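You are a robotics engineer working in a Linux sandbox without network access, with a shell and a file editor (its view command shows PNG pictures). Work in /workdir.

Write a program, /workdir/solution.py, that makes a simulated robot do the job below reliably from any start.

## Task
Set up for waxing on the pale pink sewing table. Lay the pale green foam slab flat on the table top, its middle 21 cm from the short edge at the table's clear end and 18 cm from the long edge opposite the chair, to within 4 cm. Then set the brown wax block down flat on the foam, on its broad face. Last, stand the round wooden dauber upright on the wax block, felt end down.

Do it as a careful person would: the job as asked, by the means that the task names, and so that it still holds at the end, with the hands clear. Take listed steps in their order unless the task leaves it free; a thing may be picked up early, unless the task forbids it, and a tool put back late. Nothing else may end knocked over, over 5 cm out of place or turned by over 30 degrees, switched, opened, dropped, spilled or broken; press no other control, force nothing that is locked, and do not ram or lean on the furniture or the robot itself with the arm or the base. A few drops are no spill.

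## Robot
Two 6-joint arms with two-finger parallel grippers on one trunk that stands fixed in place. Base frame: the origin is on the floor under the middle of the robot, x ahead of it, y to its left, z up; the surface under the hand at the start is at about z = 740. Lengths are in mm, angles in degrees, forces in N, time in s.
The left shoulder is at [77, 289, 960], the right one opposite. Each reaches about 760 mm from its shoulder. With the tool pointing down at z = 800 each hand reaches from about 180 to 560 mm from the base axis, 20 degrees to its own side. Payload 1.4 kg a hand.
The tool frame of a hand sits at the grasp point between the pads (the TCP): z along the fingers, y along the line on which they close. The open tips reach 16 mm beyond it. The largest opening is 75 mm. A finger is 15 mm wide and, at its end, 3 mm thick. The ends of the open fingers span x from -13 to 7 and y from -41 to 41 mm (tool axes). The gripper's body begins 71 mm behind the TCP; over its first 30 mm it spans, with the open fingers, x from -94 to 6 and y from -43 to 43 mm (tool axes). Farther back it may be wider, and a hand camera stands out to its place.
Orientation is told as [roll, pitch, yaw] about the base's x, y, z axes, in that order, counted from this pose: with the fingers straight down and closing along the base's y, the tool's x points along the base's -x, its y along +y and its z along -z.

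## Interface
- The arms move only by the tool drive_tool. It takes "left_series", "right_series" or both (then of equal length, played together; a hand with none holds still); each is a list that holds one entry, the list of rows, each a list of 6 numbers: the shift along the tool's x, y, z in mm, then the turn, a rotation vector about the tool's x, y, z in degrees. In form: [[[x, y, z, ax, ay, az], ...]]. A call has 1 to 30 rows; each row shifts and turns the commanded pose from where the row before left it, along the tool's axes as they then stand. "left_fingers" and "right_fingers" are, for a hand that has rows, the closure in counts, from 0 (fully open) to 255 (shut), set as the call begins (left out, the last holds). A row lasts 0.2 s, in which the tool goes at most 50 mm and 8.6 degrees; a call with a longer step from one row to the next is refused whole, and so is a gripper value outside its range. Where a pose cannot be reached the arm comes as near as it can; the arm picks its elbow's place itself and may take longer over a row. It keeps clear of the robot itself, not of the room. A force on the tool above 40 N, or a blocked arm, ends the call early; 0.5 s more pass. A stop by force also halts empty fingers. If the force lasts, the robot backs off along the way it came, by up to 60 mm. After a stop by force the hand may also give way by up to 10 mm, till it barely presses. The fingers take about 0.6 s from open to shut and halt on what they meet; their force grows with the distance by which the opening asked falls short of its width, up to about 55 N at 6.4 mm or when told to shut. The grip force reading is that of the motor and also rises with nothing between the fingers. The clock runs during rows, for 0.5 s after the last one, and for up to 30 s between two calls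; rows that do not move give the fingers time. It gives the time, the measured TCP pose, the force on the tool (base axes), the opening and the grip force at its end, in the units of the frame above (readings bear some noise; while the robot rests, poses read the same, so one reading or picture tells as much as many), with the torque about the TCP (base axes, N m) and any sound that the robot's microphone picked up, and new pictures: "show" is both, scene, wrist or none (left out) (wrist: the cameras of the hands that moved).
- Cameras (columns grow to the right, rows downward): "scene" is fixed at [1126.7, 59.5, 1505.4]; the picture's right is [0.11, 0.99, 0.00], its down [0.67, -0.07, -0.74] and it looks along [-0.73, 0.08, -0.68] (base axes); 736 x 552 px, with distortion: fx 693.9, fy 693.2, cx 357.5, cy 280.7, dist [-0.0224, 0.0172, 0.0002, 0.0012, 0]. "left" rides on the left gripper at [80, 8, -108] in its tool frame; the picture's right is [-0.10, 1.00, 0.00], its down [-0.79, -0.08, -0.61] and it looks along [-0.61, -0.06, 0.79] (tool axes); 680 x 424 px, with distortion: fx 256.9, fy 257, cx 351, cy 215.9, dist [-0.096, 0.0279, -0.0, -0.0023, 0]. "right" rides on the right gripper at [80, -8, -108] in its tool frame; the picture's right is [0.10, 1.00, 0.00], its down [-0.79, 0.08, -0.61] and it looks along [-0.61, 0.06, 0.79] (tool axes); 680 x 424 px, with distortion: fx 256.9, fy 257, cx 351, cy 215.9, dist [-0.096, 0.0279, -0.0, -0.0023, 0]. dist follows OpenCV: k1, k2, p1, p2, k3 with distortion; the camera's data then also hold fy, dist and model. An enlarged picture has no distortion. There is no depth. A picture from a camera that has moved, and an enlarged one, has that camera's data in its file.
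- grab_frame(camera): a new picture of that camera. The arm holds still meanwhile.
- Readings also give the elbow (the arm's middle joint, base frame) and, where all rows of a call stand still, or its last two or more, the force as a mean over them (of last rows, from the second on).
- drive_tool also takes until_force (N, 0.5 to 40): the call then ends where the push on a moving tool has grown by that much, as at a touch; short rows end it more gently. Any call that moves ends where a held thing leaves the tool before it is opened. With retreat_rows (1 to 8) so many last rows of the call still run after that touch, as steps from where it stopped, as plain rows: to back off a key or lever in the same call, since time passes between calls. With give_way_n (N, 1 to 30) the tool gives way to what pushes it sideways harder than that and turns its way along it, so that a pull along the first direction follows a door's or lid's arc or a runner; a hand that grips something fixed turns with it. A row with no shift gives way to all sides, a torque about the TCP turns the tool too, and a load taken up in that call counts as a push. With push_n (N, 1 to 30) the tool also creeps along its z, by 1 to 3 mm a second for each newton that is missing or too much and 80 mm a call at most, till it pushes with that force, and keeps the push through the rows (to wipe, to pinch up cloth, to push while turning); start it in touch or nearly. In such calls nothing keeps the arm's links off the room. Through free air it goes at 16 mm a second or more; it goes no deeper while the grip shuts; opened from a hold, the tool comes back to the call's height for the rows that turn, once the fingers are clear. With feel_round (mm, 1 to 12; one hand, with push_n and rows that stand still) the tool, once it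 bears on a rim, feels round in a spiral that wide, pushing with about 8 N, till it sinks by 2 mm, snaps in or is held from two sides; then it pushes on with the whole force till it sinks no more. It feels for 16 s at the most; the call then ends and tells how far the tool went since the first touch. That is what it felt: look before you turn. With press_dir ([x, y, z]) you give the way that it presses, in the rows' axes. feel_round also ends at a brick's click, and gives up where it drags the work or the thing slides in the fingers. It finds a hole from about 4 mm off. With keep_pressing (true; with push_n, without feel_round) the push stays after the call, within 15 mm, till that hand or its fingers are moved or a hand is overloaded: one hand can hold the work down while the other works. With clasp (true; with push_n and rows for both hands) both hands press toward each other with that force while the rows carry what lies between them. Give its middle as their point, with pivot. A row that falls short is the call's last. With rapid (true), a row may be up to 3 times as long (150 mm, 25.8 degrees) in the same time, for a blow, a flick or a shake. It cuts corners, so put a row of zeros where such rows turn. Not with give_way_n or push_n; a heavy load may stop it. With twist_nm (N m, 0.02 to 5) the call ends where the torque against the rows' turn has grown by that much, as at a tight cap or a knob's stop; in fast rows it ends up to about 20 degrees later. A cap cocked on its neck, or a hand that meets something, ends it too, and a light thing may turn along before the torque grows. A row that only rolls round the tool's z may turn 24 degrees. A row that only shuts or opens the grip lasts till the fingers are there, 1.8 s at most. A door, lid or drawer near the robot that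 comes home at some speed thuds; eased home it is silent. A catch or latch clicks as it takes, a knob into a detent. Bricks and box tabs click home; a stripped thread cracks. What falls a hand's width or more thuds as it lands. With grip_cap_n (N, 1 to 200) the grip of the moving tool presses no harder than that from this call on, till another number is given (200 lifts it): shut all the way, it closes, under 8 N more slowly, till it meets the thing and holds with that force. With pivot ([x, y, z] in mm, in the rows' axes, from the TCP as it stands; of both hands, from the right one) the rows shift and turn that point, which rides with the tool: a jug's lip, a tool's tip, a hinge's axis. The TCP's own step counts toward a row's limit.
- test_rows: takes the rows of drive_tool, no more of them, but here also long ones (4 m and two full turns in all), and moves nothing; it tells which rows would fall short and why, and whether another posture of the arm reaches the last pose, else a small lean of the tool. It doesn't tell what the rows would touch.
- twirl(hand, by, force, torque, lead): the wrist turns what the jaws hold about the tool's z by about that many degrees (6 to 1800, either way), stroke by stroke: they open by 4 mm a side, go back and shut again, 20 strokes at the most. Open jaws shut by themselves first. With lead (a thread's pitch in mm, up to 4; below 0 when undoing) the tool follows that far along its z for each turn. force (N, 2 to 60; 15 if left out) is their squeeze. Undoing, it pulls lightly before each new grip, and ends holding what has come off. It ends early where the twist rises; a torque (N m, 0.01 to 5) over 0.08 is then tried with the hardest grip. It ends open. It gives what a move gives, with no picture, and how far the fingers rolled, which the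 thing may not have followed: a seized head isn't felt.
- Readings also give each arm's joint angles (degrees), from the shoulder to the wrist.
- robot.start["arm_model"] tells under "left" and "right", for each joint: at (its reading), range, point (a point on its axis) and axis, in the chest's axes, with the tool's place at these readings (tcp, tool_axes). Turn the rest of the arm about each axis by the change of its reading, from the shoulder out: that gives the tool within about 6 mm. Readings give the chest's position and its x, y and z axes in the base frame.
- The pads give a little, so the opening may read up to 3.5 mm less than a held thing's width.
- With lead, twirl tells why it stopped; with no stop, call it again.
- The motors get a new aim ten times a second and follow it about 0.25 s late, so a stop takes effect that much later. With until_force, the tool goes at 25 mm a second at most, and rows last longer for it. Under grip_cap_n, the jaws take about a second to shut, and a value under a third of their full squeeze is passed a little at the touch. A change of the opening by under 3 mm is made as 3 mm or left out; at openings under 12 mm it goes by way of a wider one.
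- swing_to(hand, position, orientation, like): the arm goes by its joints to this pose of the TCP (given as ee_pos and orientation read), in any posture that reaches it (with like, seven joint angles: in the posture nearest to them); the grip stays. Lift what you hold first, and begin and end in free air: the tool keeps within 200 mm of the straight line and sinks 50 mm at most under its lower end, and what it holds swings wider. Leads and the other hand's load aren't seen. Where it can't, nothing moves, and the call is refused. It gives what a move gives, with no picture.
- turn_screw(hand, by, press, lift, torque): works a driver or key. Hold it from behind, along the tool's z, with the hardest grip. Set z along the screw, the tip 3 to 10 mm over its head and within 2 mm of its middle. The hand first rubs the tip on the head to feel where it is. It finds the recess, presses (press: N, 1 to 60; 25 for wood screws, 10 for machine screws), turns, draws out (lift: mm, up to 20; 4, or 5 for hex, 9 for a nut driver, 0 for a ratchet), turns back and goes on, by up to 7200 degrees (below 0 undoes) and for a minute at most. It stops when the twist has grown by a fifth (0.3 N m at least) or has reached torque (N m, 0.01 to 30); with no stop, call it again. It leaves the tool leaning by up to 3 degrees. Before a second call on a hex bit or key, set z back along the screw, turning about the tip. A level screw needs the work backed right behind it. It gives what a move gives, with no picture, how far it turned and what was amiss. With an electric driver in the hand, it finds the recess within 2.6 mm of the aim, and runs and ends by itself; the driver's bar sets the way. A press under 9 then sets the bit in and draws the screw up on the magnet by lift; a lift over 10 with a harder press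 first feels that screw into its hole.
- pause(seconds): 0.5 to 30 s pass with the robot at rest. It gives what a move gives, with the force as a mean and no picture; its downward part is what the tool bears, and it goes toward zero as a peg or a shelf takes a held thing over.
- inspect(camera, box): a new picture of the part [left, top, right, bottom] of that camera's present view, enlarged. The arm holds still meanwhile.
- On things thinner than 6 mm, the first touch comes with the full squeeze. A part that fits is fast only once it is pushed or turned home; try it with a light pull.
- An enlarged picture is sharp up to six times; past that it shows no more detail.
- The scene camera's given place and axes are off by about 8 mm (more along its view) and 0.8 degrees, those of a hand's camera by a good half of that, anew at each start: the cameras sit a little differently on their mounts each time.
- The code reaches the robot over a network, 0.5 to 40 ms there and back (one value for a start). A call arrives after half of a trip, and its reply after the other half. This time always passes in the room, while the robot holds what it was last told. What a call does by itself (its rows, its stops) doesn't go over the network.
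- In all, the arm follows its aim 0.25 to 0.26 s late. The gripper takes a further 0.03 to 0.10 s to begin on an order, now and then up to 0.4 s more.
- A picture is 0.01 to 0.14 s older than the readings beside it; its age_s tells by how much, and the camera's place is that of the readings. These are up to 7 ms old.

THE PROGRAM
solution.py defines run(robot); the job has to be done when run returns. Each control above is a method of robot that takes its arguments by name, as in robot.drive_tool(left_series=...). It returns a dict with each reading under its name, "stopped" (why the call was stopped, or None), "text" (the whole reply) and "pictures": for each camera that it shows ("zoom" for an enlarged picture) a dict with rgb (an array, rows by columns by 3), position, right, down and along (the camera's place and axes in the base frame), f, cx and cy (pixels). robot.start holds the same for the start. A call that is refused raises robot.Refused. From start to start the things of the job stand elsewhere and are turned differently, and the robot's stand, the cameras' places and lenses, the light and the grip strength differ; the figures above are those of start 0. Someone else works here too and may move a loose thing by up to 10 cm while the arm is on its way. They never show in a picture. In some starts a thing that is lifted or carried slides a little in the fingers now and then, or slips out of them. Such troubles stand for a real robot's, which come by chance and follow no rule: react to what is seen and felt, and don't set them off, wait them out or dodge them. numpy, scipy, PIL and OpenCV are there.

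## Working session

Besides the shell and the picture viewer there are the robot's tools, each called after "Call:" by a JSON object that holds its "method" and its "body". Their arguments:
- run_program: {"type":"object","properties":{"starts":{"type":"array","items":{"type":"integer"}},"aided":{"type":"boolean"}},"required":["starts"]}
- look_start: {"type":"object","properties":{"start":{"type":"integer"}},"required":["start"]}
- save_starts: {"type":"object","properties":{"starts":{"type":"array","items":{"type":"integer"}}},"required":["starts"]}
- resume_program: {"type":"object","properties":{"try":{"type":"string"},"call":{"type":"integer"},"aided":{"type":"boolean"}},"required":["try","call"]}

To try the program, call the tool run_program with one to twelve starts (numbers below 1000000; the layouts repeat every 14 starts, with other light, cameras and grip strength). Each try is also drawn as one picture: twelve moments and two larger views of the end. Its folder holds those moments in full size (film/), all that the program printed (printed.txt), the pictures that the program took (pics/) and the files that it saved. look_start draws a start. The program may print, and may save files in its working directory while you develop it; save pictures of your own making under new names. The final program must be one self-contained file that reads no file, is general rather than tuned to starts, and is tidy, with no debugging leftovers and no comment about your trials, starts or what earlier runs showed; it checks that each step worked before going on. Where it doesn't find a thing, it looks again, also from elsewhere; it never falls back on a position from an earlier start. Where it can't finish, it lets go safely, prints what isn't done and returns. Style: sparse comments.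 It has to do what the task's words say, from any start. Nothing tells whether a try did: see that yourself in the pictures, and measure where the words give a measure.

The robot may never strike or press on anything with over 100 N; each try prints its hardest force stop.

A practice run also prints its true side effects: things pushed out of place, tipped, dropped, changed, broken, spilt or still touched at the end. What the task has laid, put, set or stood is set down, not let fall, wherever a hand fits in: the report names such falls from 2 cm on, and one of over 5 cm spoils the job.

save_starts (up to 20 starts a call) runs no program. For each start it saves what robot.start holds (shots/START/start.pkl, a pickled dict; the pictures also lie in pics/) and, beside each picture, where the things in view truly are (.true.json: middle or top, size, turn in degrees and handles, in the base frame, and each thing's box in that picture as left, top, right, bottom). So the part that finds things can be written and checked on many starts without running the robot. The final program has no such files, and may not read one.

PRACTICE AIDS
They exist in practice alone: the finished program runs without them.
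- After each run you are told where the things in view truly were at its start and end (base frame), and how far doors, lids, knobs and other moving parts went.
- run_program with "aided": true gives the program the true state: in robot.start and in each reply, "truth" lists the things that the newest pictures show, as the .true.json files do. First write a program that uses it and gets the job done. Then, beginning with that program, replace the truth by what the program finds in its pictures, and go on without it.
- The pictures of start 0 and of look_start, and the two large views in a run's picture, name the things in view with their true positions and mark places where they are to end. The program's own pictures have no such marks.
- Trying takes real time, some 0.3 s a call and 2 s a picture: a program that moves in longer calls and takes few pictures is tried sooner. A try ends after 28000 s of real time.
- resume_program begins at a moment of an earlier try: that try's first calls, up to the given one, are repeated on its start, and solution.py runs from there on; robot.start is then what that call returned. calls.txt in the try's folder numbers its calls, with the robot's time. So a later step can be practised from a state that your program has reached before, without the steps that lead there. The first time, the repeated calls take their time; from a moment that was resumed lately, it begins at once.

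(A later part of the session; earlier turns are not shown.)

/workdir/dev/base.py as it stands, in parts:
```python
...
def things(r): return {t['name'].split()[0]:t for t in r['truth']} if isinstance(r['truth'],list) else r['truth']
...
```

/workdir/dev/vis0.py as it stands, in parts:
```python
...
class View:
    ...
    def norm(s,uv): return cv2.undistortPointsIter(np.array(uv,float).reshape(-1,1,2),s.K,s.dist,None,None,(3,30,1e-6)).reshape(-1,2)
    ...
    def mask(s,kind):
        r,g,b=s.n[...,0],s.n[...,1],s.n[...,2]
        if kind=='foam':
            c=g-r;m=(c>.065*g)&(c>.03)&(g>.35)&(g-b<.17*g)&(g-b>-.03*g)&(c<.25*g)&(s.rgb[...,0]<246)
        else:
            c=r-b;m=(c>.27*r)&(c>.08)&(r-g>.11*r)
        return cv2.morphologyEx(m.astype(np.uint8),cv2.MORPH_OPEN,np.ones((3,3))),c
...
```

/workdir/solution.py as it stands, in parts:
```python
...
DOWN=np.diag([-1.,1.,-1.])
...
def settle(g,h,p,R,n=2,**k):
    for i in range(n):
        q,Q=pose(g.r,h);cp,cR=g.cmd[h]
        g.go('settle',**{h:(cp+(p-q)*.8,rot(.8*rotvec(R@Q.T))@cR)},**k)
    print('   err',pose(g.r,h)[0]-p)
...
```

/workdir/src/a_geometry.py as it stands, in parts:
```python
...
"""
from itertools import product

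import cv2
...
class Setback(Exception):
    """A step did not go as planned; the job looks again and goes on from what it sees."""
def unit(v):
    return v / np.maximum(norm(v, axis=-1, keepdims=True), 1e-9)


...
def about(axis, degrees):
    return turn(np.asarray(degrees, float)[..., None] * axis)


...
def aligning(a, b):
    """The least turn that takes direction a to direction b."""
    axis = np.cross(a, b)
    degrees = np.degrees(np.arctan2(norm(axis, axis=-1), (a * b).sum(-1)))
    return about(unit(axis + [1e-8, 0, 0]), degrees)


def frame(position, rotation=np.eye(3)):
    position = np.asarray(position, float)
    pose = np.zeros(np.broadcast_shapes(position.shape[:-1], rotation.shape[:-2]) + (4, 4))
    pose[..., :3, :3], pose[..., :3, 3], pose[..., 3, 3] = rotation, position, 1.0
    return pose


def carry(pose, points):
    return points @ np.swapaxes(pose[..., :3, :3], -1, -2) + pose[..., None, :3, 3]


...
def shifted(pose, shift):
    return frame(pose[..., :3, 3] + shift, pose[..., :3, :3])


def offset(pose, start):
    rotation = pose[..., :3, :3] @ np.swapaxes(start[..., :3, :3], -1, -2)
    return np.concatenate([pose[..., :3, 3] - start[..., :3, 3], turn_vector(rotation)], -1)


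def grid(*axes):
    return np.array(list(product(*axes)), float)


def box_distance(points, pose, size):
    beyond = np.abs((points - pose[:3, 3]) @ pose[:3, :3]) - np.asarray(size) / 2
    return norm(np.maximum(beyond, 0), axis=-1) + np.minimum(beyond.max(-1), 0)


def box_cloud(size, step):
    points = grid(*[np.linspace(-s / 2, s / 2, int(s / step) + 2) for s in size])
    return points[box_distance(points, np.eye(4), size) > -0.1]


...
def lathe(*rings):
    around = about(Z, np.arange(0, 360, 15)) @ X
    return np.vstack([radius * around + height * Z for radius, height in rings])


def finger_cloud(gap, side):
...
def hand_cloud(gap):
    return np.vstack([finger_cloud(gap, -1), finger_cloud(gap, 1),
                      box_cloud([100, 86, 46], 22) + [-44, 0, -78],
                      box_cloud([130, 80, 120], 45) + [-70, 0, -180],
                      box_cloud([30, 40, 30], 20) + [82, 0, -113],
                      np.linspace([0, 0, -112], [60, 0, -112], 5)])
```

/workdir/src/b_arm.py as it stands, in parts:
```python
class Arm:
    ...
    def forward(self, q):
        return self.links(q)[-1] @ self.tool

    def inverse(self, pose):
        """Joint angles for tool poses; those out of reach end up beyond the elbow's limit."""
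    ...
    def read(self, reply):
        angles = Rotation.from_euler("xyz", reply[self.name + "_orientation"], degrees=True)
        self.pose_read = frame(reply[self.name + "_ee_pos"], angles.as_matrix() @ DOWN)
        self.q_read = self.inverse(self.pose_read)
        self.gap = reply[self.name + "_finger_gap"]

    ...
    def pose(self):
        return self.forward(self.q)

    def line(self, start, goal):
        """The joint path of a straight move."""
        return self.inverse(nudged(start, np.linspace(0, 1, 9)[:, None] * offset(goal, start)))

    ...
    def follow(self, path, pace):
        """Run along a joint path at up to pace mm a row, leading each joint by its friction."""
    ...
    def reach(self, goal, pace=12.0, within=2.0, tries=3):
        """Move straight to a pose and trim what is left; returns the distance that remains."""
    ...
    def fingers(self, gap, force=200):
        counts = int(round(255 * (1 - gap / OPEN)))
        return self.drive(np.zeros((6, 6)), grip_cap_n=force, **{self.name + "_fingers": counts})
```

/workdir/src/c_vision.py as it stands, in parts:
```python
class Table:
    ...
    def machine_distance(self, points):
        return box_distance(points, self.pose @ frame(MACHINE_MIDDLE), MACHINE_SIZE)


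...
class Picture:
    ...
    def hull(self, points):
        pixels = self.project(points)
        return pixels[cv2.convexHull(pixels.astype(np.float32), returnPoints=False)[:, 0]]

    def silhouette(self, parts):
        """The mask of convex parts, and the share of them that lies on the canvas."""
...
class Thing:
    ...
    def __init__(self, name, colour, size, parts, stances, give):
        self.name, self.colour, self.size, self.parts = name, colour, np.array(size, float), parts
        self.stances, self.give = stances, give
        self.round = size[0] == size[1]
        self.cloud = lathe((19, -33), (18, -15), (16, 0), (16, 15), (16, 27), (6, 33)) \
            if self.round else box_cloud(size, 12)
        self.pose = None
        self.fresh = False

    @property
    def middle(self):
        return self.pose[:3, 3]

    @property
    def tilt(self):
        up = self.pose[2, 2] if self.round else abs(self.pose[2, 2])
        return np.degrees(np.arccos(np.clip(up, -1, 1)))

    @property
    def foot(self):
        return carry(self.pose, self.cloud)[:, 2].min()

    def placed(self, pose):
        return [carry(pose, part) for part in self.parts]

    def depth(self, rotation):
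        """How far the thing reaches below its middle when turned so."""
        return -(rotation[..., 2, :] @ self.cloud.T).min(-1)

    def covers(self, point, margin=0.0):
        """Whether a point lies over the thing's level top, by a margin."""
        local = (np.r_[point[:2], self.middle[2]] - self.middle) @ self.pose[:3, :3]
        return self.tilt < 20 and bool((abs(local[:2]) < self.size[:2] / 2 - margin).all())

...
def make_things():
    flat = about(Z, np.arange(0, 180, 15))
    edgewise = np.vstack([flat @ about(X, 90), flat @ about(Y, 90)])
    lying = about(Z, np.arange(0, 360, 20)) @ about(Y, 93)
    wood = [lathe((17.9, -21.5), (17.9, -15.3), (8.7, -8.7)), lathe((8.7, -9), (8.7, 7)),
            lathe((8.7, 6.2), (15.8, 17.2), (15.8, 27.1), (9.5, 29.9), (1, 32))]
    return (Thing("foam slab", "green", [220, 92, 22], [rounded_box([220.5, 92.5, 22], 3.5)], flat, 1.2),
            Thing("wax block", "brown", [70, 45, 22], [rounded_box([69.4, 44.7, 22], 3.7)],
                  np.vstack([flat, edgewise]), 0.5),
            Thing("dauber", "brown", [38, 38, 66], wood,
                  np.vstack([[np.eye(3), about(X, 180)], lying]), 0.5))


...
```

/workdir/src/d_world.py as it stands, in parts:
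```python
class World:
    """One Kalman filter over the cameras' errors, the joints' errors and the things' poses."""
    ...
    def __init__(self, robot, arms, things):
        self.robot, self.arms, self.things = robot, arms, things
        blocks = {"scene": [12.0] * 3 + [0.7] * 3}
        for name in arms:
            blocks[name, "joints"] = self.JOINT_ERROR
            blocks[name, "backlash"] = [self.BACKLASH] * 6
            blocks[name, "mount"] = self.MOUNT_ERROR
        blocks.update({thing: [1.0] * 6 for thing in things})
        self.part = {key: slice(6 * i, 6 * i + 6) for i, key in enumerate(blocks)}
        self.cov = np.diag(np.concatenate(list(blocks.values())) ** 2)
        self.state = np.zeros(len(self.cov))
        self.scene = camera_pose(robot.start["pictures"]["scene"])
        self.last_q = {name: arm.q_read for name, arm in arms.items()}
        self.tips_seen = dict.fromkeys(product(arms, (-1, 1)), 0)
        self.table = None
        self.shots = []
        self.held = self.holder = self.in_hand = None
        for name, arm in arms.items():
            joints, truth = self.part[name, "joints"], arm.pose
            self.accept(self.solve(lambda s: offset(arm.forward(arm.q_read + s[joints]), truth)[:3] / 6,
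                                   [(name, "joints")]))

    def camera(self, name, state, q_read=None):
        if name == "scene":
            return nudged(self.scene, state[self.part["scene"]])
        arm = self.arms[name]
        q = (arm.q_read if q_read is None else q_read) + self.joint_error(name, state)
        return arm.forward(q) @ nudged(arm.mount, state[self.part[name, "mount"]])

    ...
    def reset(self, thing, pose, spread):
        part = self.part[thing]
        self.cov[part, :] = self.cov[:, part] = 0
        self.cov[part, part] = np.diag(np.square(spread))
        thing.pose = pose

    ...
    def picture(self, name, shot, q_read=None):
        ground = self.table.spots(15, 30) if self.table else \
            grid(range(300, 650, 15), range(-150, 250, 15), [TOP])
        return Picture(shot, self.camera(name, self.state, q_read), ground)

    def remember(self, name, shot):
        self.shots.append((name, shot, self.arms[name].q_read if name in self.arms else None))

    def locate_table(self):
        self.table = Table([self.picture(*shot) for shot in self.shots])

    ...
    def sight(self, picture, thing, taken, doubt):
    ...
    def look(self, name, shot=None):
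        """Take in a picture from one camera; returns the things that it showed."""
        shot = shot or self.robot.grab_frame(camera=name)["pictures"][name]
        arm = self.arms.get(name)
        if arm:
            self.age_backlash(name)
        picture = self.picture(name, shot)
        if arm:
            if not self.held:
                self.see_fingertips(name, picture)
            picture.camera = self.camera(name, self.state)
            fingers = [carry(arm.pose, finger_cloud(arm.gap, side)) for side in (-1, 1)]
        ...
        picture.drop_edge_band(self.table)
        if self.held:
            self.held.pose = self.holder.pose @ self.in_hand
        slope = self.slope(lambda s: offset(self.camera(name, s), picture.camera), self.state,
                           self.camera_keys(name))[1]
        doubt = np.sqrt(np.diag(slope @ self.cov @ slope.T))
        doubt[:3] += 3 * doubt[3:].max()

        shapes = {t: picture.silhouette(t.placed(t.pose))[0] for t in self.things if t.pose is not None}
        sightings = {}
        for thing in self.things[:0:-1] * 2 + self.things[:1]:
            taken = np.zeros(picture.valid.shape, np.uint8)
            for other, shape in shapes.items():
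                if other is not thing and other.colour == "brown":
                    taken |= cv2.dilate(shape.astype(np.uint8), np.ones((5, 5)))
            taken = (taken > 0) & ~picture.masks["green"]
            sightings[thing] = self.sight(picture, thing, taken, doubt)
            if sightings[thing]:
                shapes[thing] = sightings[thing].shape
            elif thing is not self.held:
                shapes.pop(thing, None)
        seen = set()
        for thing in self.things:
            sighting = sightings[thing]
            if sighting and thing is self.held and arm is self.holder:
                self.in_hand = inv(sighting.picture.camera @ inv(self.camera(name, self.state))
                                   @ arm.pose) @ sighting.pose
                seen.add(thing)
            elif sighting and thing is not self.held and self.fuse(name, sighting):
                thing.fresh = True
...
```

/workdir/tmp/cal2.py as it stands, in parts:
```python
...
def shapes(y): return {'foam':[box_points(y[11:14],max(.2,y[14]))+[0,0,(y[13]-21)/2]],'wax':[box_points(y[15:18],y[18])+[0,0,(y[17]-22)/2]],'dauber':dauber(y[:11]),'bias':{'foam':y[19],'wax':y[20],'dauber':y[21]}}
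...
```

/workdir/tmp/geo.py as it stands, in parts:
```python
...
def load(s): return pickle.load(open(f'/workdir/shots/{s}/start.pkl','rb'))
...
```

View /workdir/start0/pics/000_scene.png

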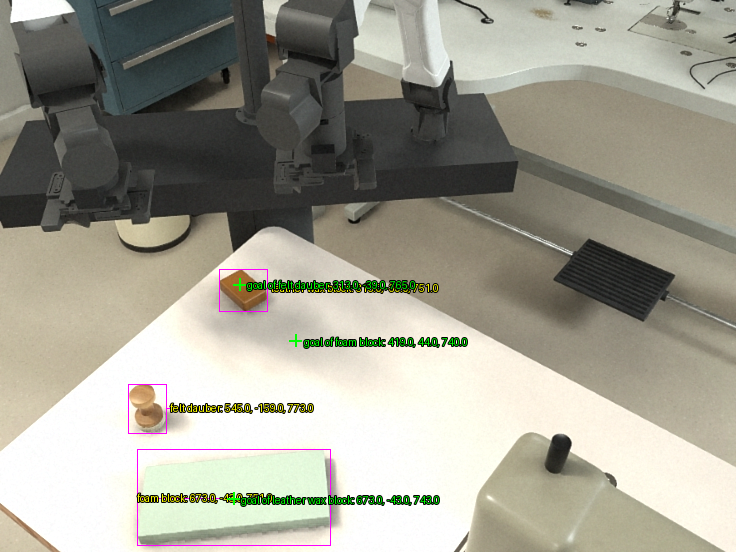

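```bash
cd /workdir; cat dev/e3.py | head -50; cat runs/004_start2/printed.txt | cut -c1-250 | tail -22; grep -n "left the tool" -r runs/*/printed.txt | head -3
```

```text
def run(robot):
    g=Rig(robot);log=[dict(r=robot.start,cmd=dict(g.cmd),hand=None)]
    g.show=lambda *a:None
    rng=np.random.default_rng(int(robot.start['left_ee_pos'][0]*10))
    T={t['name']:t for t in robot.start['truth']}
    park={'left':([300,380,960],lean(0,0,0)),'right':([300,-380,960],lean(0,0,0))}
    for h,o,sg in (('right','left',-1),('left','right',1)):
        k=Kin(robot.start,h);g.go(**{o:park[o]});n=0
        while n<11:
            p=np.array([rng.uniform(280,620),rng.uniform(-230,150) if sg<0 else rng.uniform(-100,220),rng.uniform(860,960)])
            az=np.degrees(np.arctan2(p[1]-300*sg,p[0]-60));R=lean(az,rng.uniform(-20,35),az+rng.uniform(-70,70))
            q,e=k.ik(p,R)
            if e>.1 or q[3]<28 or abs(q[4])>83: continue
            cam=p+R@[80,0,-108];seen=0
            for nm in ('foam block','leather wax block','felt dauber'):
                if nm not in T: continue
                d=R.T@(T[nm]['centre']-cam);z=d@[-.61,0,.79];v=d@[-.79,0,-.61]/z;u=d[1]/z
                seen+= z>0 and abs(u)<1.1 and -.7<v<-.15
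            if seen<2 or cam[2]<900: continue
            r=g.go(still=1,kw=dict(show='wrist' if n%4 else 'both'),**{h:(p,R)});n+=1
            log.append(dict(r=r,cmd=dict(g.cmd),hand=h))
            if r['stopped']: print(r['stopped']);g.cmd[h]=pose(r,h)
            if n in(3,7):
                for j in range(4):
                    p=p+rng.normal(0,4,3);r=g.go(**{h:(p,R)});log.append(dict(r=r,cmd=dict(g.cmd),hand=h))
    for nm in ('leather wax block','felt dauber'):
        r=zoom(g,T[nm]['centre'],48);log.append(dict(r=r,cmd=dict(g.cmd),hand=None))
    pickle.dump(log,open('log.pkl','wb'))
   foam [673.0, -43.0, 751.0] [[719.0, -152.0, 751.0], [719.0, 66.0, 750.0], [628.0, 66.0, 750.0], [628.0, -152.0, 751.0]] 761.0
(array([ 23.6,  75.5,   0. ,  39.8,  26.9,  86.1, -20.1]), np.float64(1.4827221375953392e-12)) (array([ 23.6,  71.7,   0. ,  33.8,  36.8,  86.1, -20.1]), np.float64(3.4605488678059623e-13))
over l t3.1 p [617.7  63.4 846.1] dp [1.7 0.4 6.1] dR [-0.1 -0.6  0.4] F [-13.0, 6.2, -0.5] gap 75.0 0.0 
down l t4.8 p [652.8  48.1 779.8] dp [ 6.8  0.1 14.8] dR [-0.6 -1.6  0.2] F [-14.6, 6.6, 3.5] gap 75.0 0.2 
settle l t5.5 p [649.5  46.1 770.2] dp [ 8.9 -1.8 21. ] dR [-1.1 -2.3  0.2] F [-10.2, 5.2, 4.3] gap 74.9 0.0 
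settle l t6.3 p [649.6  46.2 769.8] dp [11.8 -3.2 28.8] dR [-1.6 -3.   0.2] F [-4.8, 2.2, 6.3] gap 75.0 0.1 
   err [ 3.6 -1.8  9.8]
shut l t8.5 p [649.5  42.8 768.5] dp [11.7 -6.6 27.5] dR [-2.1 -3.  -0.2] F [5.8, -3.4, 5.1] gap 47.1 1.6 
   foam [676.0, -49.0, 753.0] [[710.0, -162.0, 753.0], [732.0, 57.0, 753.0], [642.0, 64.0, 751.0], [620.0, -152.0, 751.0]] 772.0
shut l t10.2 p [649.2  42.1 768.6] dp [11.4 -7.3 27.6] dR [-2.1 -3.  -0.2] F [-4.1, 0.3, 5.1] gap 35.1 2.9 
   foam [675.0, -49.0, 752.0] [[705.0, -163.0, 751.0], [731.0, 57.0, 750.0], [643.0, 64.0, 744.0], [615.0, -150.0, 751.0]] 769.0
shut l t11.5 p [652.9  39.2 774.9] dp [ 15.1 -10.2  33.9] dR [-2.9 -4.  -0.6] F [-1.6, 0.6, 0.9] gap 24.2 4.3 stopped in row 2 (left hand): the held thing left the tool; the commanded pose is now the measured one
   foam [673.0, -51.0, 752.0] [[695.0, -167.0, 751.0], [733.0, 53.0, 755.0], [646.0, 61.0, 748.0], [607.0, -148.0, 751.0]] 773.0
shut l t12.8 p [654.5  38.1 779.7] dp [ 16.7 -11.3  38.7] dR [-3.2 -4.4 -0.4] F [2.4, -1.1, -0.2] gap 12.9 10.4 stopped in row 2 (left hand): the held thing left the tool; the commanded pose is now the measured one
   foam [672.0, -52.0, 753.0] [[693.0, -168.0, 751.0], [733.0, 51.0, 762.0], [647.0, 59.0, 751.0], [605.0, -148.0, 751.0]] 780.0
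shut l t18.9 p [655.7  38.4 781.4] dp [ 17.9 -11.   40.4] dR [-3.1 -4.7 -0.4] F [-3.0, 1.6, -1.0] gap 7.2 19.1 
   foam [672.0, -53.0, 753.0] [[691.0, -169.0, 751.0], [733.0, 48.0, 767.0], [650.0, 59.0, 751.0], [602.0, -147.0, 751.0]] 784.0
lift l t20.3 p [650.2  42.4 795.3] dp [12.4 -7.  24.3] dR [-2.5 -3.4 -0.2] F [9.7, -4.5, -3.0] gap 7.2 19.0 
   foam [663.0, -50.0, 757.0] [[681.0, -166.0, 751.0], [727.0, 50.0, 775.0], [643.0, 63.0, 764.0], [593.0, -143.0, 752.0]] 792.0
lift l t22.4 p [616.   55.6 844.5] dp [ 8.2 -3.8 23.5] dR [-2.3 -3.  -0.3] F [7.6, -1.9, -2.0] gap 7.0 18.7 
   foam [623.0, -32.0, 786.0] [[632.0, -145.0, 758.0], [695.0, 58.0, 821.0], [611.0, 77.0, 815.0], [547.0, -118.0, 767.0]] 837.0
runs/004_start2/printed.txt:12:shut l t11.5 p [652.9  39.2 774.9] dp [ 15.1 -10.2  33.9] dR [-2.9 -4.  -0.6] F [-1.6, 0.6, 0.9] gap 24.2 4.3 stopped in row 2 (left hand): the held thing left the tool; the commanded pose is now the measured one
runs/004_start2/printed.txt:14:shut l t12.8 p [654.5  38.1 779.7] dp [ 16.7 -11.3  38.7] dR [-3.2 -4.4 -0.4] F [2.4, -1.1, -0.2] gap 12.9 10.4 stopped in row 2 (left hand): the held thing left the tool; the commanded pose is now the measured one
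```

```bash
cd /workdir; python3 - <<'E'
p='src/a_geometry.py';s=open(p).read()
s=s.replace("""                      box_cloud([100, 86, 46], 22) + [-44, 0, -78],
                      box_cloud([130, 80, 120], 45) + [-70, 0, -180],
                      box_cloud([30, 40, 30], 20) + [82, 0, -113],
                      np.linspace([0, 0, -112], [60, 0, -112], 5)])
""","""                      box_cloud([110, 96, 50], 25) + [-44, 0, -78],
                      box_cloud([130, 80, 120], 45) + [-70, 0, -180],
                      box_cloud([46, 60, 46], 20) + [82, 0, -113],
                      np.linspace([0, 0, -112], [60, 0, -112], 5)])


def hand_axes(closing, lean):
    \"\"\"Tool axes that close along a direction, the fingers leaning away from the hand's camera.\"\"\"
    back = unit(np.cross(Z, closing))
    return about(closing, -np.asarray(lean)) @ np.stack([back, closing, np.cross(back, closing)], -1)
""")
s=s.replace("from itertools import product\n","from collections import Counter, namedtuple\nfrom itertools import product\n")
open(p,'w').write(s)

p='src/c_vision.py';s=open(p).read()
s=s.replace("""    def covers(self, point""","""    def distance(self, points):
        if not self.round:
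            return box_distance(points, self.pose, self.size)
        local = (points - self.middle) @ self.pose[:3, :3]
        return box_distance(norm(local[..., :2], axis=-1)[..., None] * X + local * Z, np.eye(4), self.size)

    def covers(self, point""")
s=s.replace("np.vstack([[np.eye(3), about(X, 180)], lying])","np.vstack([[np.eye(3)], lying])")
s=s.replace("""        self.pose = None
        self.fresh = False
""","""        self.body = parts + [lathe((19, -33), (19, -21))] if self.round else parts
        self.pose = None
        self.fresh = False
""")
s=s.replace("""    @property
    def tilt(self):
        up = self.pose[2, 2] if self.round else abs(self.pose[2, 2])
        return np.degrees(np.arccos(np.clip(up, -1, 1)))
""","""    @property
    def up(self):
        \"\"\"The direction of the thing that is to point upward.\"\"\"
        axis = self.pose[:3, 2]
        return axis if self.round or axis[2] > 0 else -axis

    @property
    def tilt(self):
        return np.degrees(np.arccos(np.clip(self.up[2], -1, 1)))
""")
open(p,'w').write(s)

p='src/d_world.py';s=open(p).read()
s=s.replace("""        shapes = {t: picture.silhouette(t.placed(t.pose))[0] for t in self.things if t.pose is not None}
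        sightings = {}
        for thing in self.things[:0:-1] * 2 + self.things[:1]:
            taken = np.zeros(picture.valid.shape, np.uint8)
            for other, shape in shapes.items():
                if other is not thing and other.colour == "brown":
                    taken |= cv2.dilate(shape.astype(np.uint8), np.ones((5, 5)))
            taken = (taken > 0) & ~picture.masks["green"]
            sightings[thing] = self.sight(picture, thing, taken, doubt)
            if sightings[thing]:
                shapes[thing] = sightings[thing].shape
            elif thing is not self.held:
                shapes.pop(thing, None)
""","""        poses = {t: t.pose for t in self.things if t.pose is not None}
        sightings = {}
        for thing in self.things[:0:-1] * 2 + self.things[:1]:
            others = [carry(pose, part) for other, pose in poses.items() for part in other.body
                      if other is not thing and other.colour == "brown"]
            taken = cv2.dilate(picture.silhouette(others)[0].astype(np.uint8), np.ones((5, 5)))
            taken = (taken > 0) & ~picture.masks["green"]
            sightings[thing] = self.sight(picture, thing, taken, doubt)
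            if sightings[thing]:
                poses[thing] = sightings[thing].pose
            elif thing is not self.held and thing is not self.things[2]:
                poses.pop(thing, None)
""")
open(p,'w').write(s)
E
grep -n "silhouette" src/*.py
```

```text
src/c_vision.py:119:    def silhouette(self, parts):
src/c_vision.py:270:        self.shape, shown = self.picture.silhouette(self.thing.placed(self.pose))
src/d_world.py:201:            picture.hidden |= picture.silhouette(fingers)[0] & (picture.rgb[..., 1] < 0.6)
src/d_world.py:215:            taken = cv2.dilate(picture.silhouette(others)[0].astype(np.uint8), np.ones((5, 5)))
```

```bash
cd /workdir; python3 - <<'E'
p='src/d_world.py';s=open(p).read()
s=s.replace("""            elif thing is not self.held and thing is not self.things[2]:
                poses.pop(thing, None)
""","")
open(p,'w').write(s)
E
cat > src/e_plan.py <<'E'
Plan = namedtuple("Plan", "arm thing targets grip")


class Planner:
    """Chooses grips, placings, views and routes that an arm can reach and that touch nothing."""

    BITE = 22.0
    STAND_OFF = 60.0
    YAWS = about(Z, np.arange(-180, 180, 15))

    def __init__(self, world):
        self.world = world
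        self.foam, self.wax, self.dauber = world.things
        self.opening = {self.foam: OPEN, self.wax: 70.0, self.dauber: 62.0}

    def gaps(self, points, skip):
        """The least distance of each set of points from each obstacle; the table comes first."""
        gaps = [points[..., 2] - TOP, self.world.table.machine_distance(points) - 30, points[..., 0] - 130]
        gaps += [thing.distance(points) for thing in self.world.things
                 if thing.pose is not None and thing not in skip and thing is not self.world.held]
        return np.min(gaps, axis=-1)

    def strain(self, arm, poses, gap, skip):
        """A cost for working at these tool poses; infinite where the arm cannot."""
        around = [poses, poses @ frame(-self.STAND_OFF * Z), shifted(poses, 45 * Z)]
        room = arm.room(arm.inverse(np.array(around))).min(0)
        cost = np.where(room > 1, np.maximum(20 - room, 0) ** 2 / 60, np.inf)
        able = np.isfinite(cost)
        if able.any():
            gaps = self.gaps(carry(poses[able], hand_cloud(gap)), skip)
            cost[able] += np.where(gaps.min(0) > 1, (np.maximum(22 - gaps[1:], 0) ** 2).sum(0) / 50, np.inf)
        return cost

    def grips(self, thing):
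        """The tool poses in which the fingers can take the thing, and a cost for each."""
        axes = thing.pose[:3, :3].T
        leans, best, floor = np.arange(-20, 46, 5), 0, thing.foot
        if thing is self.foam:
            # Too wide for the jaws anywhere but across a corner.
            corners = grid((-1, 1), (-1, 1))
            inward = -unit(corners @ axes[:2])
            closings = np.cross(thing.up, inward)
            spots = thing.middle + corners * thing.size[:2] / 2 @ axes[:2] + self.BITE * inward - 9 * thing.up
            anchor, leans, best, floor = [1, 0, 16], leans[leans >= 20], 35, TOP
        elif thing.round:
            closings = self.YAWS @ Y if thing.tilt < 30 else unit(np.cross([Z, -Z], thing.up))
            spots, anchor = thing.middle + 22 * thing.up, [-6, 0, -2]
        else:
            closings = np.outer([1, -1], axes[1] if abs(axes[1, 2]) < 0.7 else axes[2])
            spots, anchor = thing.middle, [-4, 0, 8]
        rotations = np.array([hand_axes(closings, lean) for lean in leans])
        poses = frame(spots - rotations @ anchor, rotations).reshape(-1, 4, 4)
        lowest = carry(poses, finger_cloud(0, 1))[..., 2].min(-1)
        poses[:, 2, 3] += np.maximum(floor + 4 - lowest, 0)
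        return poses, np.repeat(abs(leans - best) / 15, len(closings))

    def standing(self, thing, points, rotation=None):
        """Poses of the thing set down at points, in every heading."""
        if rotation is None:
            rotation = aligning(thing.up, Z) @ thing.pose[:3, :3]
        points = np.reshape(points, (-1, 1, 3)) + thing.depth(rotation) * Z
        return frame(points, self.YAWS @ rotation).reshape(-1, 4, 4)

    def stacked(self, thing):
        """The poses in which the thing may end."""
        if thing is self.foam:
            return self.standing(thing, self.world.table.goal)
        support = self.foam if thing is self.wax else self.wax
        return self.standing(thing, support.middle + support.size[2] / 2 * Z)

    def aside(self, thing, rotation=None):
        """Poses on the bare table, out of the foam's way."""
        table = self.world.table
        spots = table.spots(45, 70)
        spots = spots[norm(spots - table.goal, axis=1) > 165]
        spots = spots[self.gaps(spots[:, None] + 10 * Z, [thing])[1:].min(0) > 70]
        return self.standing(thing, spots[np.argsort(norm(spots - thing.middle, axis=1))[:12]], rotation)

    def crowding(self, thing, targets, skip):
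        """A cost for how near to its neighbours the thing would end."""
        points = carry(targets, thing.cloud)
        below = [other for other in self.world.things if other.pose is not None
                 and other.middle[2] + 8 < points[..., 2].min() and other.covers(targets[0, :3, 3])]
        gap = self.gaps(points, [thing, *below, *skip])[1:].min(0)
        return np.where(gap > (18 if thing is self.foam else 4), np.maximum(45 - gap, 0) ** 2 / 100, np.inf)

    def placing(self, arm, thing, grip, targets, crowding, skip):
        """The cheapest tool pose for setting down a thing that is held with this grip."""
        poses = targets @ inv(thing.pose) @ grip
        change = offset(poses, grip)
        cost = crowding + norm(change[:, :3], axis=1) / 100 + abs(change[:, 5]) / 40
        cost += self.strain(arm, poses, self.opening[thing], [thing, *skip])
        return cost.min(), poses[cost.argmin()]

    def plan(self, thing, targets, skip=()):
        """The cheapest way of taking the thing to one of the poses that targets() gives, if any."""
        goals = targets()
        if not len(goals):
            return None
        crowding = self.crowding(thing, goals, skip)
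        grips, liking = self.grips(thing)
        options = []
        for arm in self.world.arms.values():
            cost = liking + self.strain(arm, grips, self.opening[thing], [thing, *skip])
            for i in np.argsort(cost)[:min(np.isfinite(cost).sum(), 50)]:
                total = cost[i] + self.placing(arm, thing, grips[i], goals, crowding, skip)[0]
                options.append((total, Plan(arm, thing, targets, grips[i])))
        cost, plan = min(options, key=lambda option: option[0], default=(np.inf, None))
        return plan if np.isfinite(cost) else None

    def route(self, arm, goal):
        """A joint path to a tool pose, no higher than it takes to clear everything."""
        start, held = arm.pose, self.world.held
        cloud = hand_cloud(arm.gap)
        if held:
            cloud = np.vstack([cloud, carry(self.world.in_hand, held.cloud)])
        ends = np.array([start, goal])
        wanted = np.minimum(self.gaps(carry(ends, cloud), ()).min(1) - 3, 15 if held else 30)
        options = []
        for rise in (None, 0, 15, 30, 50, 80, 120, 170):
            lifts = np.zeros(2) if rise is None else ends[:, 2, 3].max() + rise - ends[:, 2, 3]
            inward = unit((arm.points[0] - ends[:, :3, 3]) * [1, 1, 0])
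            first, last = shifted(ends, lifts[:, None] * (Z + 0.15 * inward))
            across = np.linspace(arm.inverse(first), arm.inverse(last), 25)
            path = np.vstack([arm.line(start, first), across, arm.line(last, goal)])
            if arm.room(path).min() > min(arm.room(path[[0, -1]]).min(), 0) - 1:
                spare = (self.gaps(carry(arm.forward(across), cloud), ()).min(1) - wanted).min()
                options.append((min(spare, 0), path))
                if spare >= 0:
                    break
        spare, path = max(options, key=lambda option: option[0], default=(-np.inf, None))
        if spare < -12:
            raise Setback("no clear way for the hand")
        return path

    def view(self, arm, point, slant):
        """A tool pose from which the hand's camera sees a point, from one side or straight on."""
        outward = point - arm.points[0]
        heading = np.degrees(np.arctan2(outward[1], outward[0])) + slant
        swing, lean, distance = grid(range(-60, 61, 15), range(-20, 31, 10), (290, 340, 420, 520)).T
        rotations = hand_axes(about(Z, heading + swing) @ Y, lean)
        # The point is kept in the upper part of the picture, clear of the fingers.
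        ahead = carry(arm.mount, distance[:, None] * unit(np.array([0, -0.33, 1])))
        poses = frame(point - (rotations @ ahead[..., None])[..., 0], rotations)
        gaps = self.gaps(carry(poses, hand_cloud(OPEN)), ()).min(0)
        able = (arm.room(arm.inverse(poses)) > 6) & (gaps > 45)
        cost = abs(swing) / 20 + abs(lean) / 12 + distance / 40
        return poses[able][cost[able].argmin()] if able.any() else None


E
cat > src/f_job.py <<'E'
class Job:
    """Looks at what is still to do, does the next step, and looks again."""

    MOVES = 16
    DROOP = 16.0

    def __init__(self, robot):
        self.arms = {name: Arm(robot, name) for name in ("left", "right")}
        self.foam, self.wax, self.dauber = self.things = make_things()
        self.world = World(robot, self.arms, self.things)
        self.planner = Planner(self.world)
        self.misses = Counter()
        self.pictures = robot.start["pictures"]
        self.plan = self.grasped = None

    def park(self, arm):
        home = frame([300, 1.27 * arm.points[0, 1], TOP + 220], DOWN)
        if norm(offset(home, arm.pose)[:3]) > 40:
            arm.follow(self.planner.route(arm, home), 40)

    def travel(self, arm, goal):
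        for other in self.arms.values():
            if other is not arm:
                self.park(other)
        arm.follow(self.planner.route(arm, goal), 22 if self.world.held else 36)

    def look_at(self, point, slant=0, arm=None):
        """Bring a hand's camera to bear on a point; returns the things that it saw."""
        arm = arm or min(self.arms.values(), key=lambda a: norm(point - a.points[0]))
        pose = self.planner.view(arm, point, slant)
        if pose is None:
            return set()
        self.travel(arm, pose)
        return self.world.look(arm.name)

    def calibrate(self):
        world = self.world
        for name, shot in self.pictures.items():
            world.remember(name, shot)
        world.locate_table()
        for name in ("scene", *self.arms):
            world.look(name, self.pictures[name])
        world.locate_table()
        middle = np.mean([world.table.goal] + [t.middle for t in self.things if t.pose is not None], axis=0)
        for arm, slant in product(list(self.arms.values())[::-1], (-30, 30)):
            self.look_at(middle, slant, arm)
            world.remember(arm.name, world.last_shot)
        world.locate_table()

    def find(self, thing):
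        """Make sure of where a thing is, looking from more and more places."""
        if thing.fresh:
            return True
        table = self.world.table
        near = [] if thing.pose is None else [(thing.middle, slant) for slant in (0, 45, -45)]
        sweep = [(carry(table.pose, spot)[0], 0) for spot in grid((140, 420), (-130, -320, -490), [0])]
        for point, slant in near + sweep:
            self.look_at(point, slant)
            if not thing.fresh:
                self.world.look("scene")
            if thing.fresh:
                return True
        return False

    def rests_on(self, thing, support, margin=0.0):
        return (thing.pose is not None and support.pose is not None and support.covers(thing.middle, margin)
                and thing.middle[2] > support.middle[2] + support.size[2] / 2)

    def in_place(self, thing):
        if thing.pose is None or thing is self.world.held or thing.tilt > 9:
            return False
        if thing is self.foam:
            allowed = 32 if self.rests_on(self.wax, thing) or self.misses["foam"] > 1 else 18
            return norm((thing.middle - self.world.table.goal)[:2]) < allowed and thing.foot < TOP + 8
        if thing is self.wax:
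            return self.rests_on(thing, self.foam, 24)
        return self.rests_on(thing, self.wax, 11)

    def next_plan(self, thing):
        """A move that brings the thing to its place, or that makes way for that."""
        planner = self.planner

        def aside(other, rotation=None):
            return planner.plan(other, lambda: planner.aside(other, rotation))

        later = [t for t in self.things[self.things.index(thing) + 1:] if t.pose is not None][::-1]
        for other in later:
            if self.rests_on(other, thing, -5):
                return aside(other)
        if thing is self.wax and thing.tilt > 55:
            # Standing on a narrow face: lean it past its balance and let it settle.
            return aside(thing, about(unit(np.cross(thing.up, Z)), 50) @ thing.pose[:3, :3])
        plan = planner.plan(thing, lambda: planner.stacked(thing))
        for skip in [[other] for other in later] + [later] * (len(later) > 1):
            if plan is None and planner.plan(thing, lambda: planner.stacked(thing), skip):
                plan = aside(skip[0])
        if plan is None and thing is not self.foam:
            plan = aside(thing) or aside(thing, thing.pose[:3, :3])
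        return plan

    def renewed(self, thing, grip):
        """The same grip on the thing as it is now known to lie."""
        grips = self.planner.grips(thing)[0]
        change = offset(grips, grip)
        if thing.round and thing.tilt < 30:
            change[:, :3] = 0
        grips = grips[(norm(change[:, :3], axis=1) + 2 * norm(change[:, 3:], axis=1)).argmin()]
        if (abs(offset(grips, grip)) > [25, 25, 25, 12, 12, 12]).any():
            raise Setback(f"the {thing.name} has been moved")
        return grips

    def holding(self, arm):
        return abs(arm.gap - self.grasped) < 4 and arm.gap > 2.5

    def pick(self, plan):
        arm, thing, _, grip = plan
        world, planner = self.world, self.planner
        back = frame(-planner.STAND_OFF * Z)
        if abs(arm.gap - planner.opening[thing]) > 3:
            arm.fingers(planner.opening[thing])
        for distance in (planner.STAND_OFF + 15, None):
            if distance:
                self.travel(arm, grip @ back)
            else:
                arm.reach(grip @ frame(-25 * Z), within=4)
            if thing not in world.look(arm.name) | world.look("scene"):
                thing.fresh = False
                raise Setback(f"the {thing.name} is not where it was")
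            grip = self.renewed(thing, grip)
        arm.reach(grip, pace=7)
        world.look(arm.name)
        grip = self.renewed(thing, grip)
        if norm(offset(grip, arm.pose)[:3]) > 3 and arm.reach(grip, pace=5) > 7:
            raise Setback(f"the hand does not get to the {thing.name}")
        in_hand = inv(arm.pose) @ thing.pose
        thing.fresh = False
        arm.fingers(0, 200 if thing is self.foam else 25)
        self.grasped = arm.gap
        widths = {self.foam: (3, 25), self.wax: (17, 50), self.dauber: (25, 39)}[thing]
        if not widths[0] < arm.gap < widths[1]:
            raise Setback(f"the fingers missed the {thing.name}")
        if thing is not self.foam:
            in_hand[1, 3] = 0
        world.held, world.holder, world.in_hand = thing, arm, in_hand
        self.plan = plan

    def hover(self, pose, height):
        """The tool pose above a resting one; the foam's held end is lowered less, as its far end droops."""
        if self.world.held is self.foam:
            away = (pose @ self.world.in_hand - pose)[:3, 3]
            pose = frame(pose[:3, 3], about(unit(np.cross(away, Z)), self.DROOP) @ pose[:3, :3])
        return shifted(pose, height * Z)

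    def release_pose(self):
        arm, thing, targets, _ = self.plan
        thing.pose = arm.pose @ self.world.in_hand
        goals = targets()
        cost, pose = self.planner.placing(arm, thing, arm.pose, goals, self.planner.crowding(thing, goals, ()), ())
        if not np.isfinite(cost):
            raise Setback(f"there is no room for the {thing.name}")
        return pose

    def place(self):
        world = self.world
        arm, thing = world.holder, world.held
        arm.reach(shifted(arm.pose, 18 * Z), pace=7, tries=1)
        world.look(arm.name)
        for height in (35, 12):
            if not self.holding(arm):
                raise Setback(f"the {thing.name} has slipped")
            above = shifted(self.release_pose(), height * Z)
            if norm(offset(above, arm.pose)[:2]) > 15:
                self.travel(arm, above)
            else:
                arm.reach(above, pace=7, within=3)
            world.look(arm.name)
            world.look("scene")
        arm.reach(shifted(self.release_pose(), -2 * Z), pace=4, within=3, tries=2)
        if not self.holding(arm):
            raise Setback(f"the {thing.name} has slipped")
        self.let_go(arm)

    def let_go(self, arm):
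        """Open the fingers and draw them back along their length."""
        world = self.world
        thing = world.held
        if thing:
            pose = arm.pose @ world.in_hand
            world.held = world.holder = None
            world.reset(thing, pose, [20, 20, 6, 6, 6, 10])
        arm.fingers(self.planner.opening.get(thing, OPEN))
        arm.follow(arm.line(arm.pose, arm.pose @ frame(-self.planner.STAND_OFF * Z)), 10)
        for thing in self.things:
            thing.fresh = False

    def recover(self):
        world = self.world
        for arm in self.arms.values():
            if arm is world.holder and self.holding(arm):
                self.plan = self.plan._replace(targets=lambda: self.planner.aside(world.held))
            elif arm is world.holder or self.planner.gaps(carry(arm.pose, hand_cloud(arm.gap)), ()).min() < 20:
                self.let_go(arm)

    def step(self):
        """Do the next move; returns False when there is nothing more that can be done."""
        if not self.world.held:
            self.world.look("scene")
            for thing in self.things:
                if not self.find(thing):
                    return False
                if not self.in_place(thing):
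                    break
            else:
                return False
            plan = self.next_plan(thing)
            if plan is None:
                return False
            self.pick(plan)
        self.place()
        return True

    def run(self):
        self.calibrate()
        for _ in range(self.MOVES):
            try:
                if not self.step():
                    break
            except Setback as setback:
                print("Setback:", setback)
                self.recover()
        undone = [thing.name for thing in self.things if not self.in_place(thing)]
        print("Not in place: " + ", ".join(undone) if undone else "Done.")


def run(robot):
    Job(robot).run()
E
python3 - <<'E'
p='/workdir/src/d_world.py';s=open(p).read()
s=s.replace("""        shot = shot or self.robot.grab_frame(camera=name)["pictures"][name]
""","""        self.last_shot = shot = shot or self.robot.grab_frame(camera=name)["pictures"][name]
""").replace("self.held = self.holder = self.in_hand = None","self.held = self.holder = self.in_hand = self.last_shot = None")
open(p,'w').write(s)
E
cat > dev/trace.py <<'E'


# ---- development tracing ----
import pickle as _pk, time as _tm, traceback as _tb
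np.set_printoptions(precision=1, suppress=True, linewidth=200)
_S = dict(truth={}, t=0, n=0, log=[], tiles=[])


class _Rec:
    def __init__(self, robot):
        self._r, self.start = robot, robot.start
        self.note(robot.start)
        _S['log'].append(('start', None, robot.start))

    def note(self, r):
        for t in r.get('truth') or []:
            n = 'foam slab' if 'corners' in t else 'wax block' if 'wax' in t['name'] else 'dauber' if t['name'] == 'felt dauber' else 'table'
            _S['truth'][n] = dict(t, call=_S['n'])
        _S['t'] = r.get('time', _S['t'])

    def __getattr__(self, k):
        f = getattr(self._r, k)
        if not callable(f) or isinstance(f, type):
            return f

        def g(**kw):
            r = f(**kw)
            _S['n'] += 1
            self.note(r)
            _S['log'].append((k, kw, r))
            if r.get('stopped'):
                print('   STOP', r['stopped'])
            return r
        return g


def _p(*a):
    print('%3d %5.1f' % (_S['n'], _S['t']), *a)


def _wrap(cls, name, before=None, after=None):
    f = getattr(cls, name)

    def g(self, *a, **k):
        if before:
            before(self, *a, **k)
        r = f(self, *a, **k)
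        if after:
            after(self, r, *a, **k)
        return r
    setattr(cls, name, g)


def _hl(p):
    y = p[:3, 1]
    h = np.degrees(np.arctan2(-y[0], y[1]))
    d = about(Z, -h) @ p[:3, 2]
    return '%s h%.0f l%.0f' % (p[:3, 3].round(), h, np.degrees(np.arctan2(d[0], -d[2])))


def _tile(s, label):
    p = s.picture
    im = np.clip(p.rgb[..., ::-1] * 190, 0, 255).astype(np.uint8)
    hs = [p.hull(x) for x in s.thing.placed(s.pose)]
    A = np.vstack(hs); c = (A.min(0) + A.max(0)) / 2; r = min(max(np.ptp(A, axis=0)) * .75 + 8, 330); k = 110 / r
    M = np.array([[k, 0, 110 - k * c[0]], [0, k, 110 - k * c[1]]]); t = cv2.warpAffine(im, M, (220, 220))
    m = cv2.warpAffine(s.mask.astype(np.uint8), M, (220, 220), flags=cv2.INTER_NEAREST)
    cv2.drawContours(t, cv2.findContours(m, cv2.RETR_LIST, cv2.CHAIN_APPROX_NONE)[0], -1, (255, 128, 0), 1)
    for h in hs:
        cv2.polylines(t, [np.clip((h * k + M[:, 2]) * 16, -1e5, 1e5).astype(np.int32)], True, (0, 0, 255), 1, cv2.LINE_AA, 4)
    cv2.putText(t, label, (2, 12), 0, .42, (0, 0, 200), 1)
    cv2.putText(t, 'o%.2f v%.2f s%.1f k%.2f r%.2f' % (s.overlap, s.visible, s.strain, s.slack, s.richness), (2, 214), 0, .4, (0, 0, 200), 1)
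    return t


def _look_after(w, seen, name, shot=None):
    out = []
    for t in w.things:
        if t.pose is None:
            out.append('%s:none' % t.name[0]); continue
        T = _S['truth'].get(t.name)
        m = (w.holder.pose @ w.in_hand)[:3, 3] if t is w.held else t.middle
        e = '%s/%s' % ((m - T['centre']).round().astype(int), T.get('tilt', '')) if T and T['call'] == _S['n'] else (m.round().astype(int) if t in seen else '')
        out.append('%s%s%s t%.0f' % (t.name[0].upper() if t in seen else t.name[0], '*' if t is w.held else ' ', e, t.tilt))
    if w.held:
        out.append('ih %s %s' % (w.in_hand[:3, 3], (w.in_hand[:3, :3].T @ Z).round(2) * 100))
        T = _S['truth'].get('foam slab')
        if w.held is w.things[0] and T and T['call'] == _S['n']:
            out.append(str([int(c[2]) for c in T['corners']]))
    _p('look', name[0], ' | '.join(out))


_wrap(World, 'look', after=_look_after)
_wrap(World, 'locate_table', after=lambda w, r: _p('table', w.table.goal, round(w.table.fit), (np.array(_S['truth']['table']['top']) + [-104, -182, 0]) if 'table' in _S['truth'] else ''))
_wrap(Job, 'pick', before=lambda j, p: _p('PICK', p.arm.name, p.thing.name, _hl(p.grip)))
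_wrap(Job, 'release_pose', after=lambda j, r: _p('release', _hl(r)))
_wrap(Job, 'travel', after=lambda j, r, arm, goal: _p('travel', arm.name, _hl(goal), 'miss', offset(arm.pose, goal)))
_wrap(Arm, 'reach', after=lambda arm, r, goal, **k: _p('reach', arm.name, _hl(goal), 'miss', offset(arm.pose, goal), 'F', _S['log'][-1][2].get(arm.name + '_contact_force')))
_wrap(Arm, 'fingers', after=lambda arm, r, *a, **k: _p('fingers', arm.name, a, arm.gap, _S['log'][-1][2].get(arm.name + '_grip_force')))
_run = run


def run(robot):
    try:
        _run(_Rec(robot))
    except Exception:
        print(_tb.format_exc())
    finally:
        _pk.dump(_S['log'], open('log.pkl', 'wb'))
E
cat > build.sh <<'E'
#!/bin/bash
cd /workdir; cat src/[a-f]_*.py > solution.py
[ "$1" = dev ] && cat dev/trace.py >> solution.py
python3 -m py_compile solution.py; rm -rf __pycache__
E
chmod +x build.sh; ./build.sh dev
cat > tmp/t3.py <<'E'
import sys,pickle,time,json
exec(open('/workdir/solution.py').read())
class RB: pass
def truth_job(s):
    st=pickle.load(open(f'/workdir/shots/{s}/start.pkl','rb'));rb=RB();rb.start=st;j=Job(rb);w=j.world
    for n,sh in st['pictures'].items(): w.remember(n,sh)
    w.locate_table()
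    for n in('scene','left','right'):w.look(n,st['pictures'][n])
    w.locate_table()
    return j
if __name__=='__main__':
  for s in map(int,sys.argv[1:]):
    j=truth_job(s);P=j.planner
    for k in range(6):
        th=next((t for t in j.things if not j.in_place(t)),None)
        if not th:break
        t0=time.time();p=j.next_plan(th)
        if not p: print('  NO PLAN',th.name);break
        g=p.targets();c,pose=P.placing(p.arm,p.thing,p.grip,g,P.crowding(p.thing,g,()),())
        print('  >>',s,p.thing.name,p.arm.name,_hl(p.grip),'->',_hl(pose),'cost %.1f %.1f'%(P.strain(p.arm,p.grip[None],P.opening[p.thing],[p.thing])[0],c),'%.1fs'%(time.time()-t0))
        p.thing.pose=pose@inv(p.grip)@p.thing.pose
E
cd tmp; python3 t3.py $(seq 0 13) 21 | grep -v look
```

```text
  0   0.0 table [422.6  19.5 740. ] 220 
  0   0.0 table [416.6  42.9 740. ] 312 
  NO PLAN foam slab
  0   0.0 table [384.6 106.9 740. ] 248 
  0   0.0 table [417.  115.1 740. ] 329 
  NO PLAN foam slab
  0   0.0 table [414.3  22.3 740. ] 225 
  0   0.0 table [420.2  41.4 740. ] 283 
  NO PLAN foam slab
  0   0.0 table [437.5  71.2 740. ] 225 
  0   0.0 table [421.3  44.5 740. ] 274 
  NO PLAN foam slab
  0   0.0 table [369.3 140.5 740. ] 228 
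  0   0.0 table [384.9 152.3 740. ] 298 
  NO PLAN foam slab
  0   0.0 table [404.6 146.9 740. ] 246 
  0   0.0 table [416.2 113.4 740. ] 314 
  NO PLAN foam slab
  0   0.0 table [393.3 104.5 740. ] 235 
  0   0.0 table [416.9 116.3 740. ] 303 
  NO PLAN foam slab
  0   0.0 table [356.6  66.9 740. ] 211 
  0   0.0 table [388.2  81.4 740. ] 300 
  NO PLAN foam slab
  0   0.0 table [397.  143.1 740. ] 232 
  0   0.0 table [388.9 148.3 740. ] 288 
  NO PLAN foam slab
  0   0.0 table [385.3  84.5 740. ] 271 
  0   0.0 table [388.6  78.9 740. ] 308 
  NO PLAN foam slab
  0   0.0 table [384.7 117.6 740. ] 257 
  0   0.0 table [420.2 113.4 740. ] 349 
  NO PLAN foam slab
  0   0.0 table [385.2  85.8 740. ] 235 
  0   0.0 table [385.   79.1 740. ] 256 
  NO PLAN foam slab
  0   0.0 table [380.6  86.9 740. ] 276 
  0   0.0 table [380.9  80.3 740. ] 305 
  NO PLAN foam slab
  0   0.0 table [426.9  98.8 740. ] 188 
  0   0.0 table [420.9 112.3 740. ] 290 
  NO PLAN foam slab
  0   0.0 table [376.2  65.4 740. ] 201 
  0   0.0 table [385.   79.1 740. ] 261 
  NO PLAN foam slab
```

```bash
cd /workdir/tmp; python3 - <<'E'
from t3 import *
j=truth_job(0);P=j.planner;f=j.foam
g=P.stacked(f);print(P.crowding(f,g,()))
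G,l=P.grips(f);a=j.arms['left']
print(P.strain(a,G,75,[f]).reshape(-1,4))
for x in G[12:16]:print(_hl(x) if 0 else x[:3,3], a.inverse(x),a.room(a.inverse(x)),P.gaps(carry(x,hand_cloud(75)),[f]))
print(a.limits)
E
```

```text
  0   0.0 table [422.6  19.5 740. ] 220 
  0   0.0 look s F [677 -40 751] t0 | W [318 -36 751] t0 | D [ 550 -156  773] t0
  0   0.0 look l F [673 -46 751] t0 | W [311 -44 751] t0 | d  t0
  0   0.0 look r F [673 -42 751] t0 | W [311 -39 751] t0 | D [ 544 -159  773] t0
  0   0.0 table [416.6  42.9 740. ] 312 
[6.8 0.6 0.  0.  0.7 6.8 inf inf inf inf inf inf 6.8 0.6 0.  0.  0.7 6.8 inf inf inf inf inf inf]
[[inf inf inf inf]
 [inf inf inf inf]
 [inf inf inf inf]
 [inf inf inf inf]
 [inf inf inf inf]
 [inf inf inf inf]]
[636.3  58.4 760.5] [ 20.5  79.4  29.8  38.3  76.2 -20.4] 10.186672328995552 [  4.  106.7 369.  218.5 141. ]
[709.   58.4 760.5] [  16.1   87.4   13.8   97.5   59.8 -123.9] -7.882107648001508 [  4.  -31.7 493.5 303.3 203.2]
[ 636.6 -142.4  760.5] [ 42.2  87.   13.8  77.3 125.   86.6] -5.869504376386164 [  4.  274.5 369.5 222.4  11.3]
[ 709.3 -142.3  760.5] [ 35.   88.5  13.8 112.4  95.6 171.8] -56.33033676316455 [  4.  219.9 493.8 307.7  73.2]
[[-148.  173.]
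 [ -88.  118.]
 [  20.  175.]
 [ -88.   88.]
 [   2.  178.]
 [-118.  118.]]
```

```bash
cd /workdir/tmp; python3 - <<'E' | tail -22
from t3 import *
j=truth_job(0);P=j.planner;f=j.foam
G,l=P.grips(f);a=j.arms['left'];print(a.points,a.axes)
for x in G[8::4]:print(x[:3,3],a.inverse(x),a.inverse(x@frame(-60*Z)),a.inverse(shifted(x,45*Z)))
E
```

```text
  0   0.0 table [422.6  19.5 740. ] 220 
  0   0.0 look s F [677 -40 751] t0 | W [318 -36 751] t0 | D [ 550 -156  773] t0
  0   0.0 look l F [673 -46 751] t0 | W [311 -44 751] t0 | d  t0
  0   0.0 look r F [673 -42 751] t0 | W [311 -39 751] t0 | D [ 544 -159  773] t0
  0   0.0 table [416.6  42.9 740. ] 312 
[[  60.1  300.   918.9]
 [  80.1  300.   959.8]
 [  80.1  300.  1223.7]
 [ 325.2  300.  1283.8]
 [ 399.2  300.  1323.2]
 [ 434.5  300.  1283.7]] [[ 0.  0. -1.]
 [ 0.  1. -0.]
 [ 0.  1. -0.]
 [ 0.  1.  0.]
 [ 0. -0.  1.]
 [-1.  0.  0.]]
[637.2  57.5 760.9] [ 21.1  86.5  13.8  51.9  78.3 -20.9] [ 19.9  71.7  31.6  49.1  77.7 -22. ] [ 21.1  81.7  13.8  56.7  78.3 -20.9]
[636.3  58.4 760.5] [ 20.5  79.4  29.8  38.3  76.2 -20.4] [ 19.   61.8  53.5  32.5  75.4 -21.7] [ 20.5  78.9  20.6  48.   76.2 -20.4]
[635.5  59.2 760.1] [ 19.8  71.1  48.9  22.8  74.2 -19.7] [ 18.1  56.5  66.9  19.8  73.1 -21.2] [ 19.8  67.2  46.3  29.3  74.2 -19.7]
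[634.7  59.9 759.6] [ 19.2  66.9  60.3  10.8  72.1 -18.8] [ 17.1  53.1  77.1   8.3  70.7 -20.4] [ 19.2  62.1  58.9  16.9  72.1 -18.8]
```

```bash
cd /workdir/tmp; python3 - <<'E' | tail -12
from t3 import *
j=truth_job(0);P=j.planner;f=j.foam
G,l=P.grips(f);a=j.arms['left']
for x in G[12::4]:
    pts=carry(x,hand_cloud(75));print(P.gaps(pts,[f]),hand_cloud(75)[pts[:,2].argmin()],P.strain(a,x[None],75,[f]))
E
```

```text
  0   0.0 table [422.6  19.5 740. ] 220 
  0   0.0 look s F [677 -40 751] t0 | W [318 -36 751] t0 | D [ 550 -156  773] t0
  0   0.0 look l F [673 -46 751] t0 | W [311 -44 751] t0 | d  t0
  0   0.0 look r F [673 -42 751] t0 | W [311 -39 751] t0 | D [ 544 -159  773] t0
  0   0.0 table [416.6  42.9 740. ] 312 
[  4.  106.7 369.  218.5 141. ] [ 6.  40.5 16. ] [inf]
[  4.  106.7 365.5 215.8 144.8] [ 6.  40.5 16. ] [0.]
[  4.  106.7 358.9 213.2 148.6] [ 6.  40.5 16. ] [0.]
```

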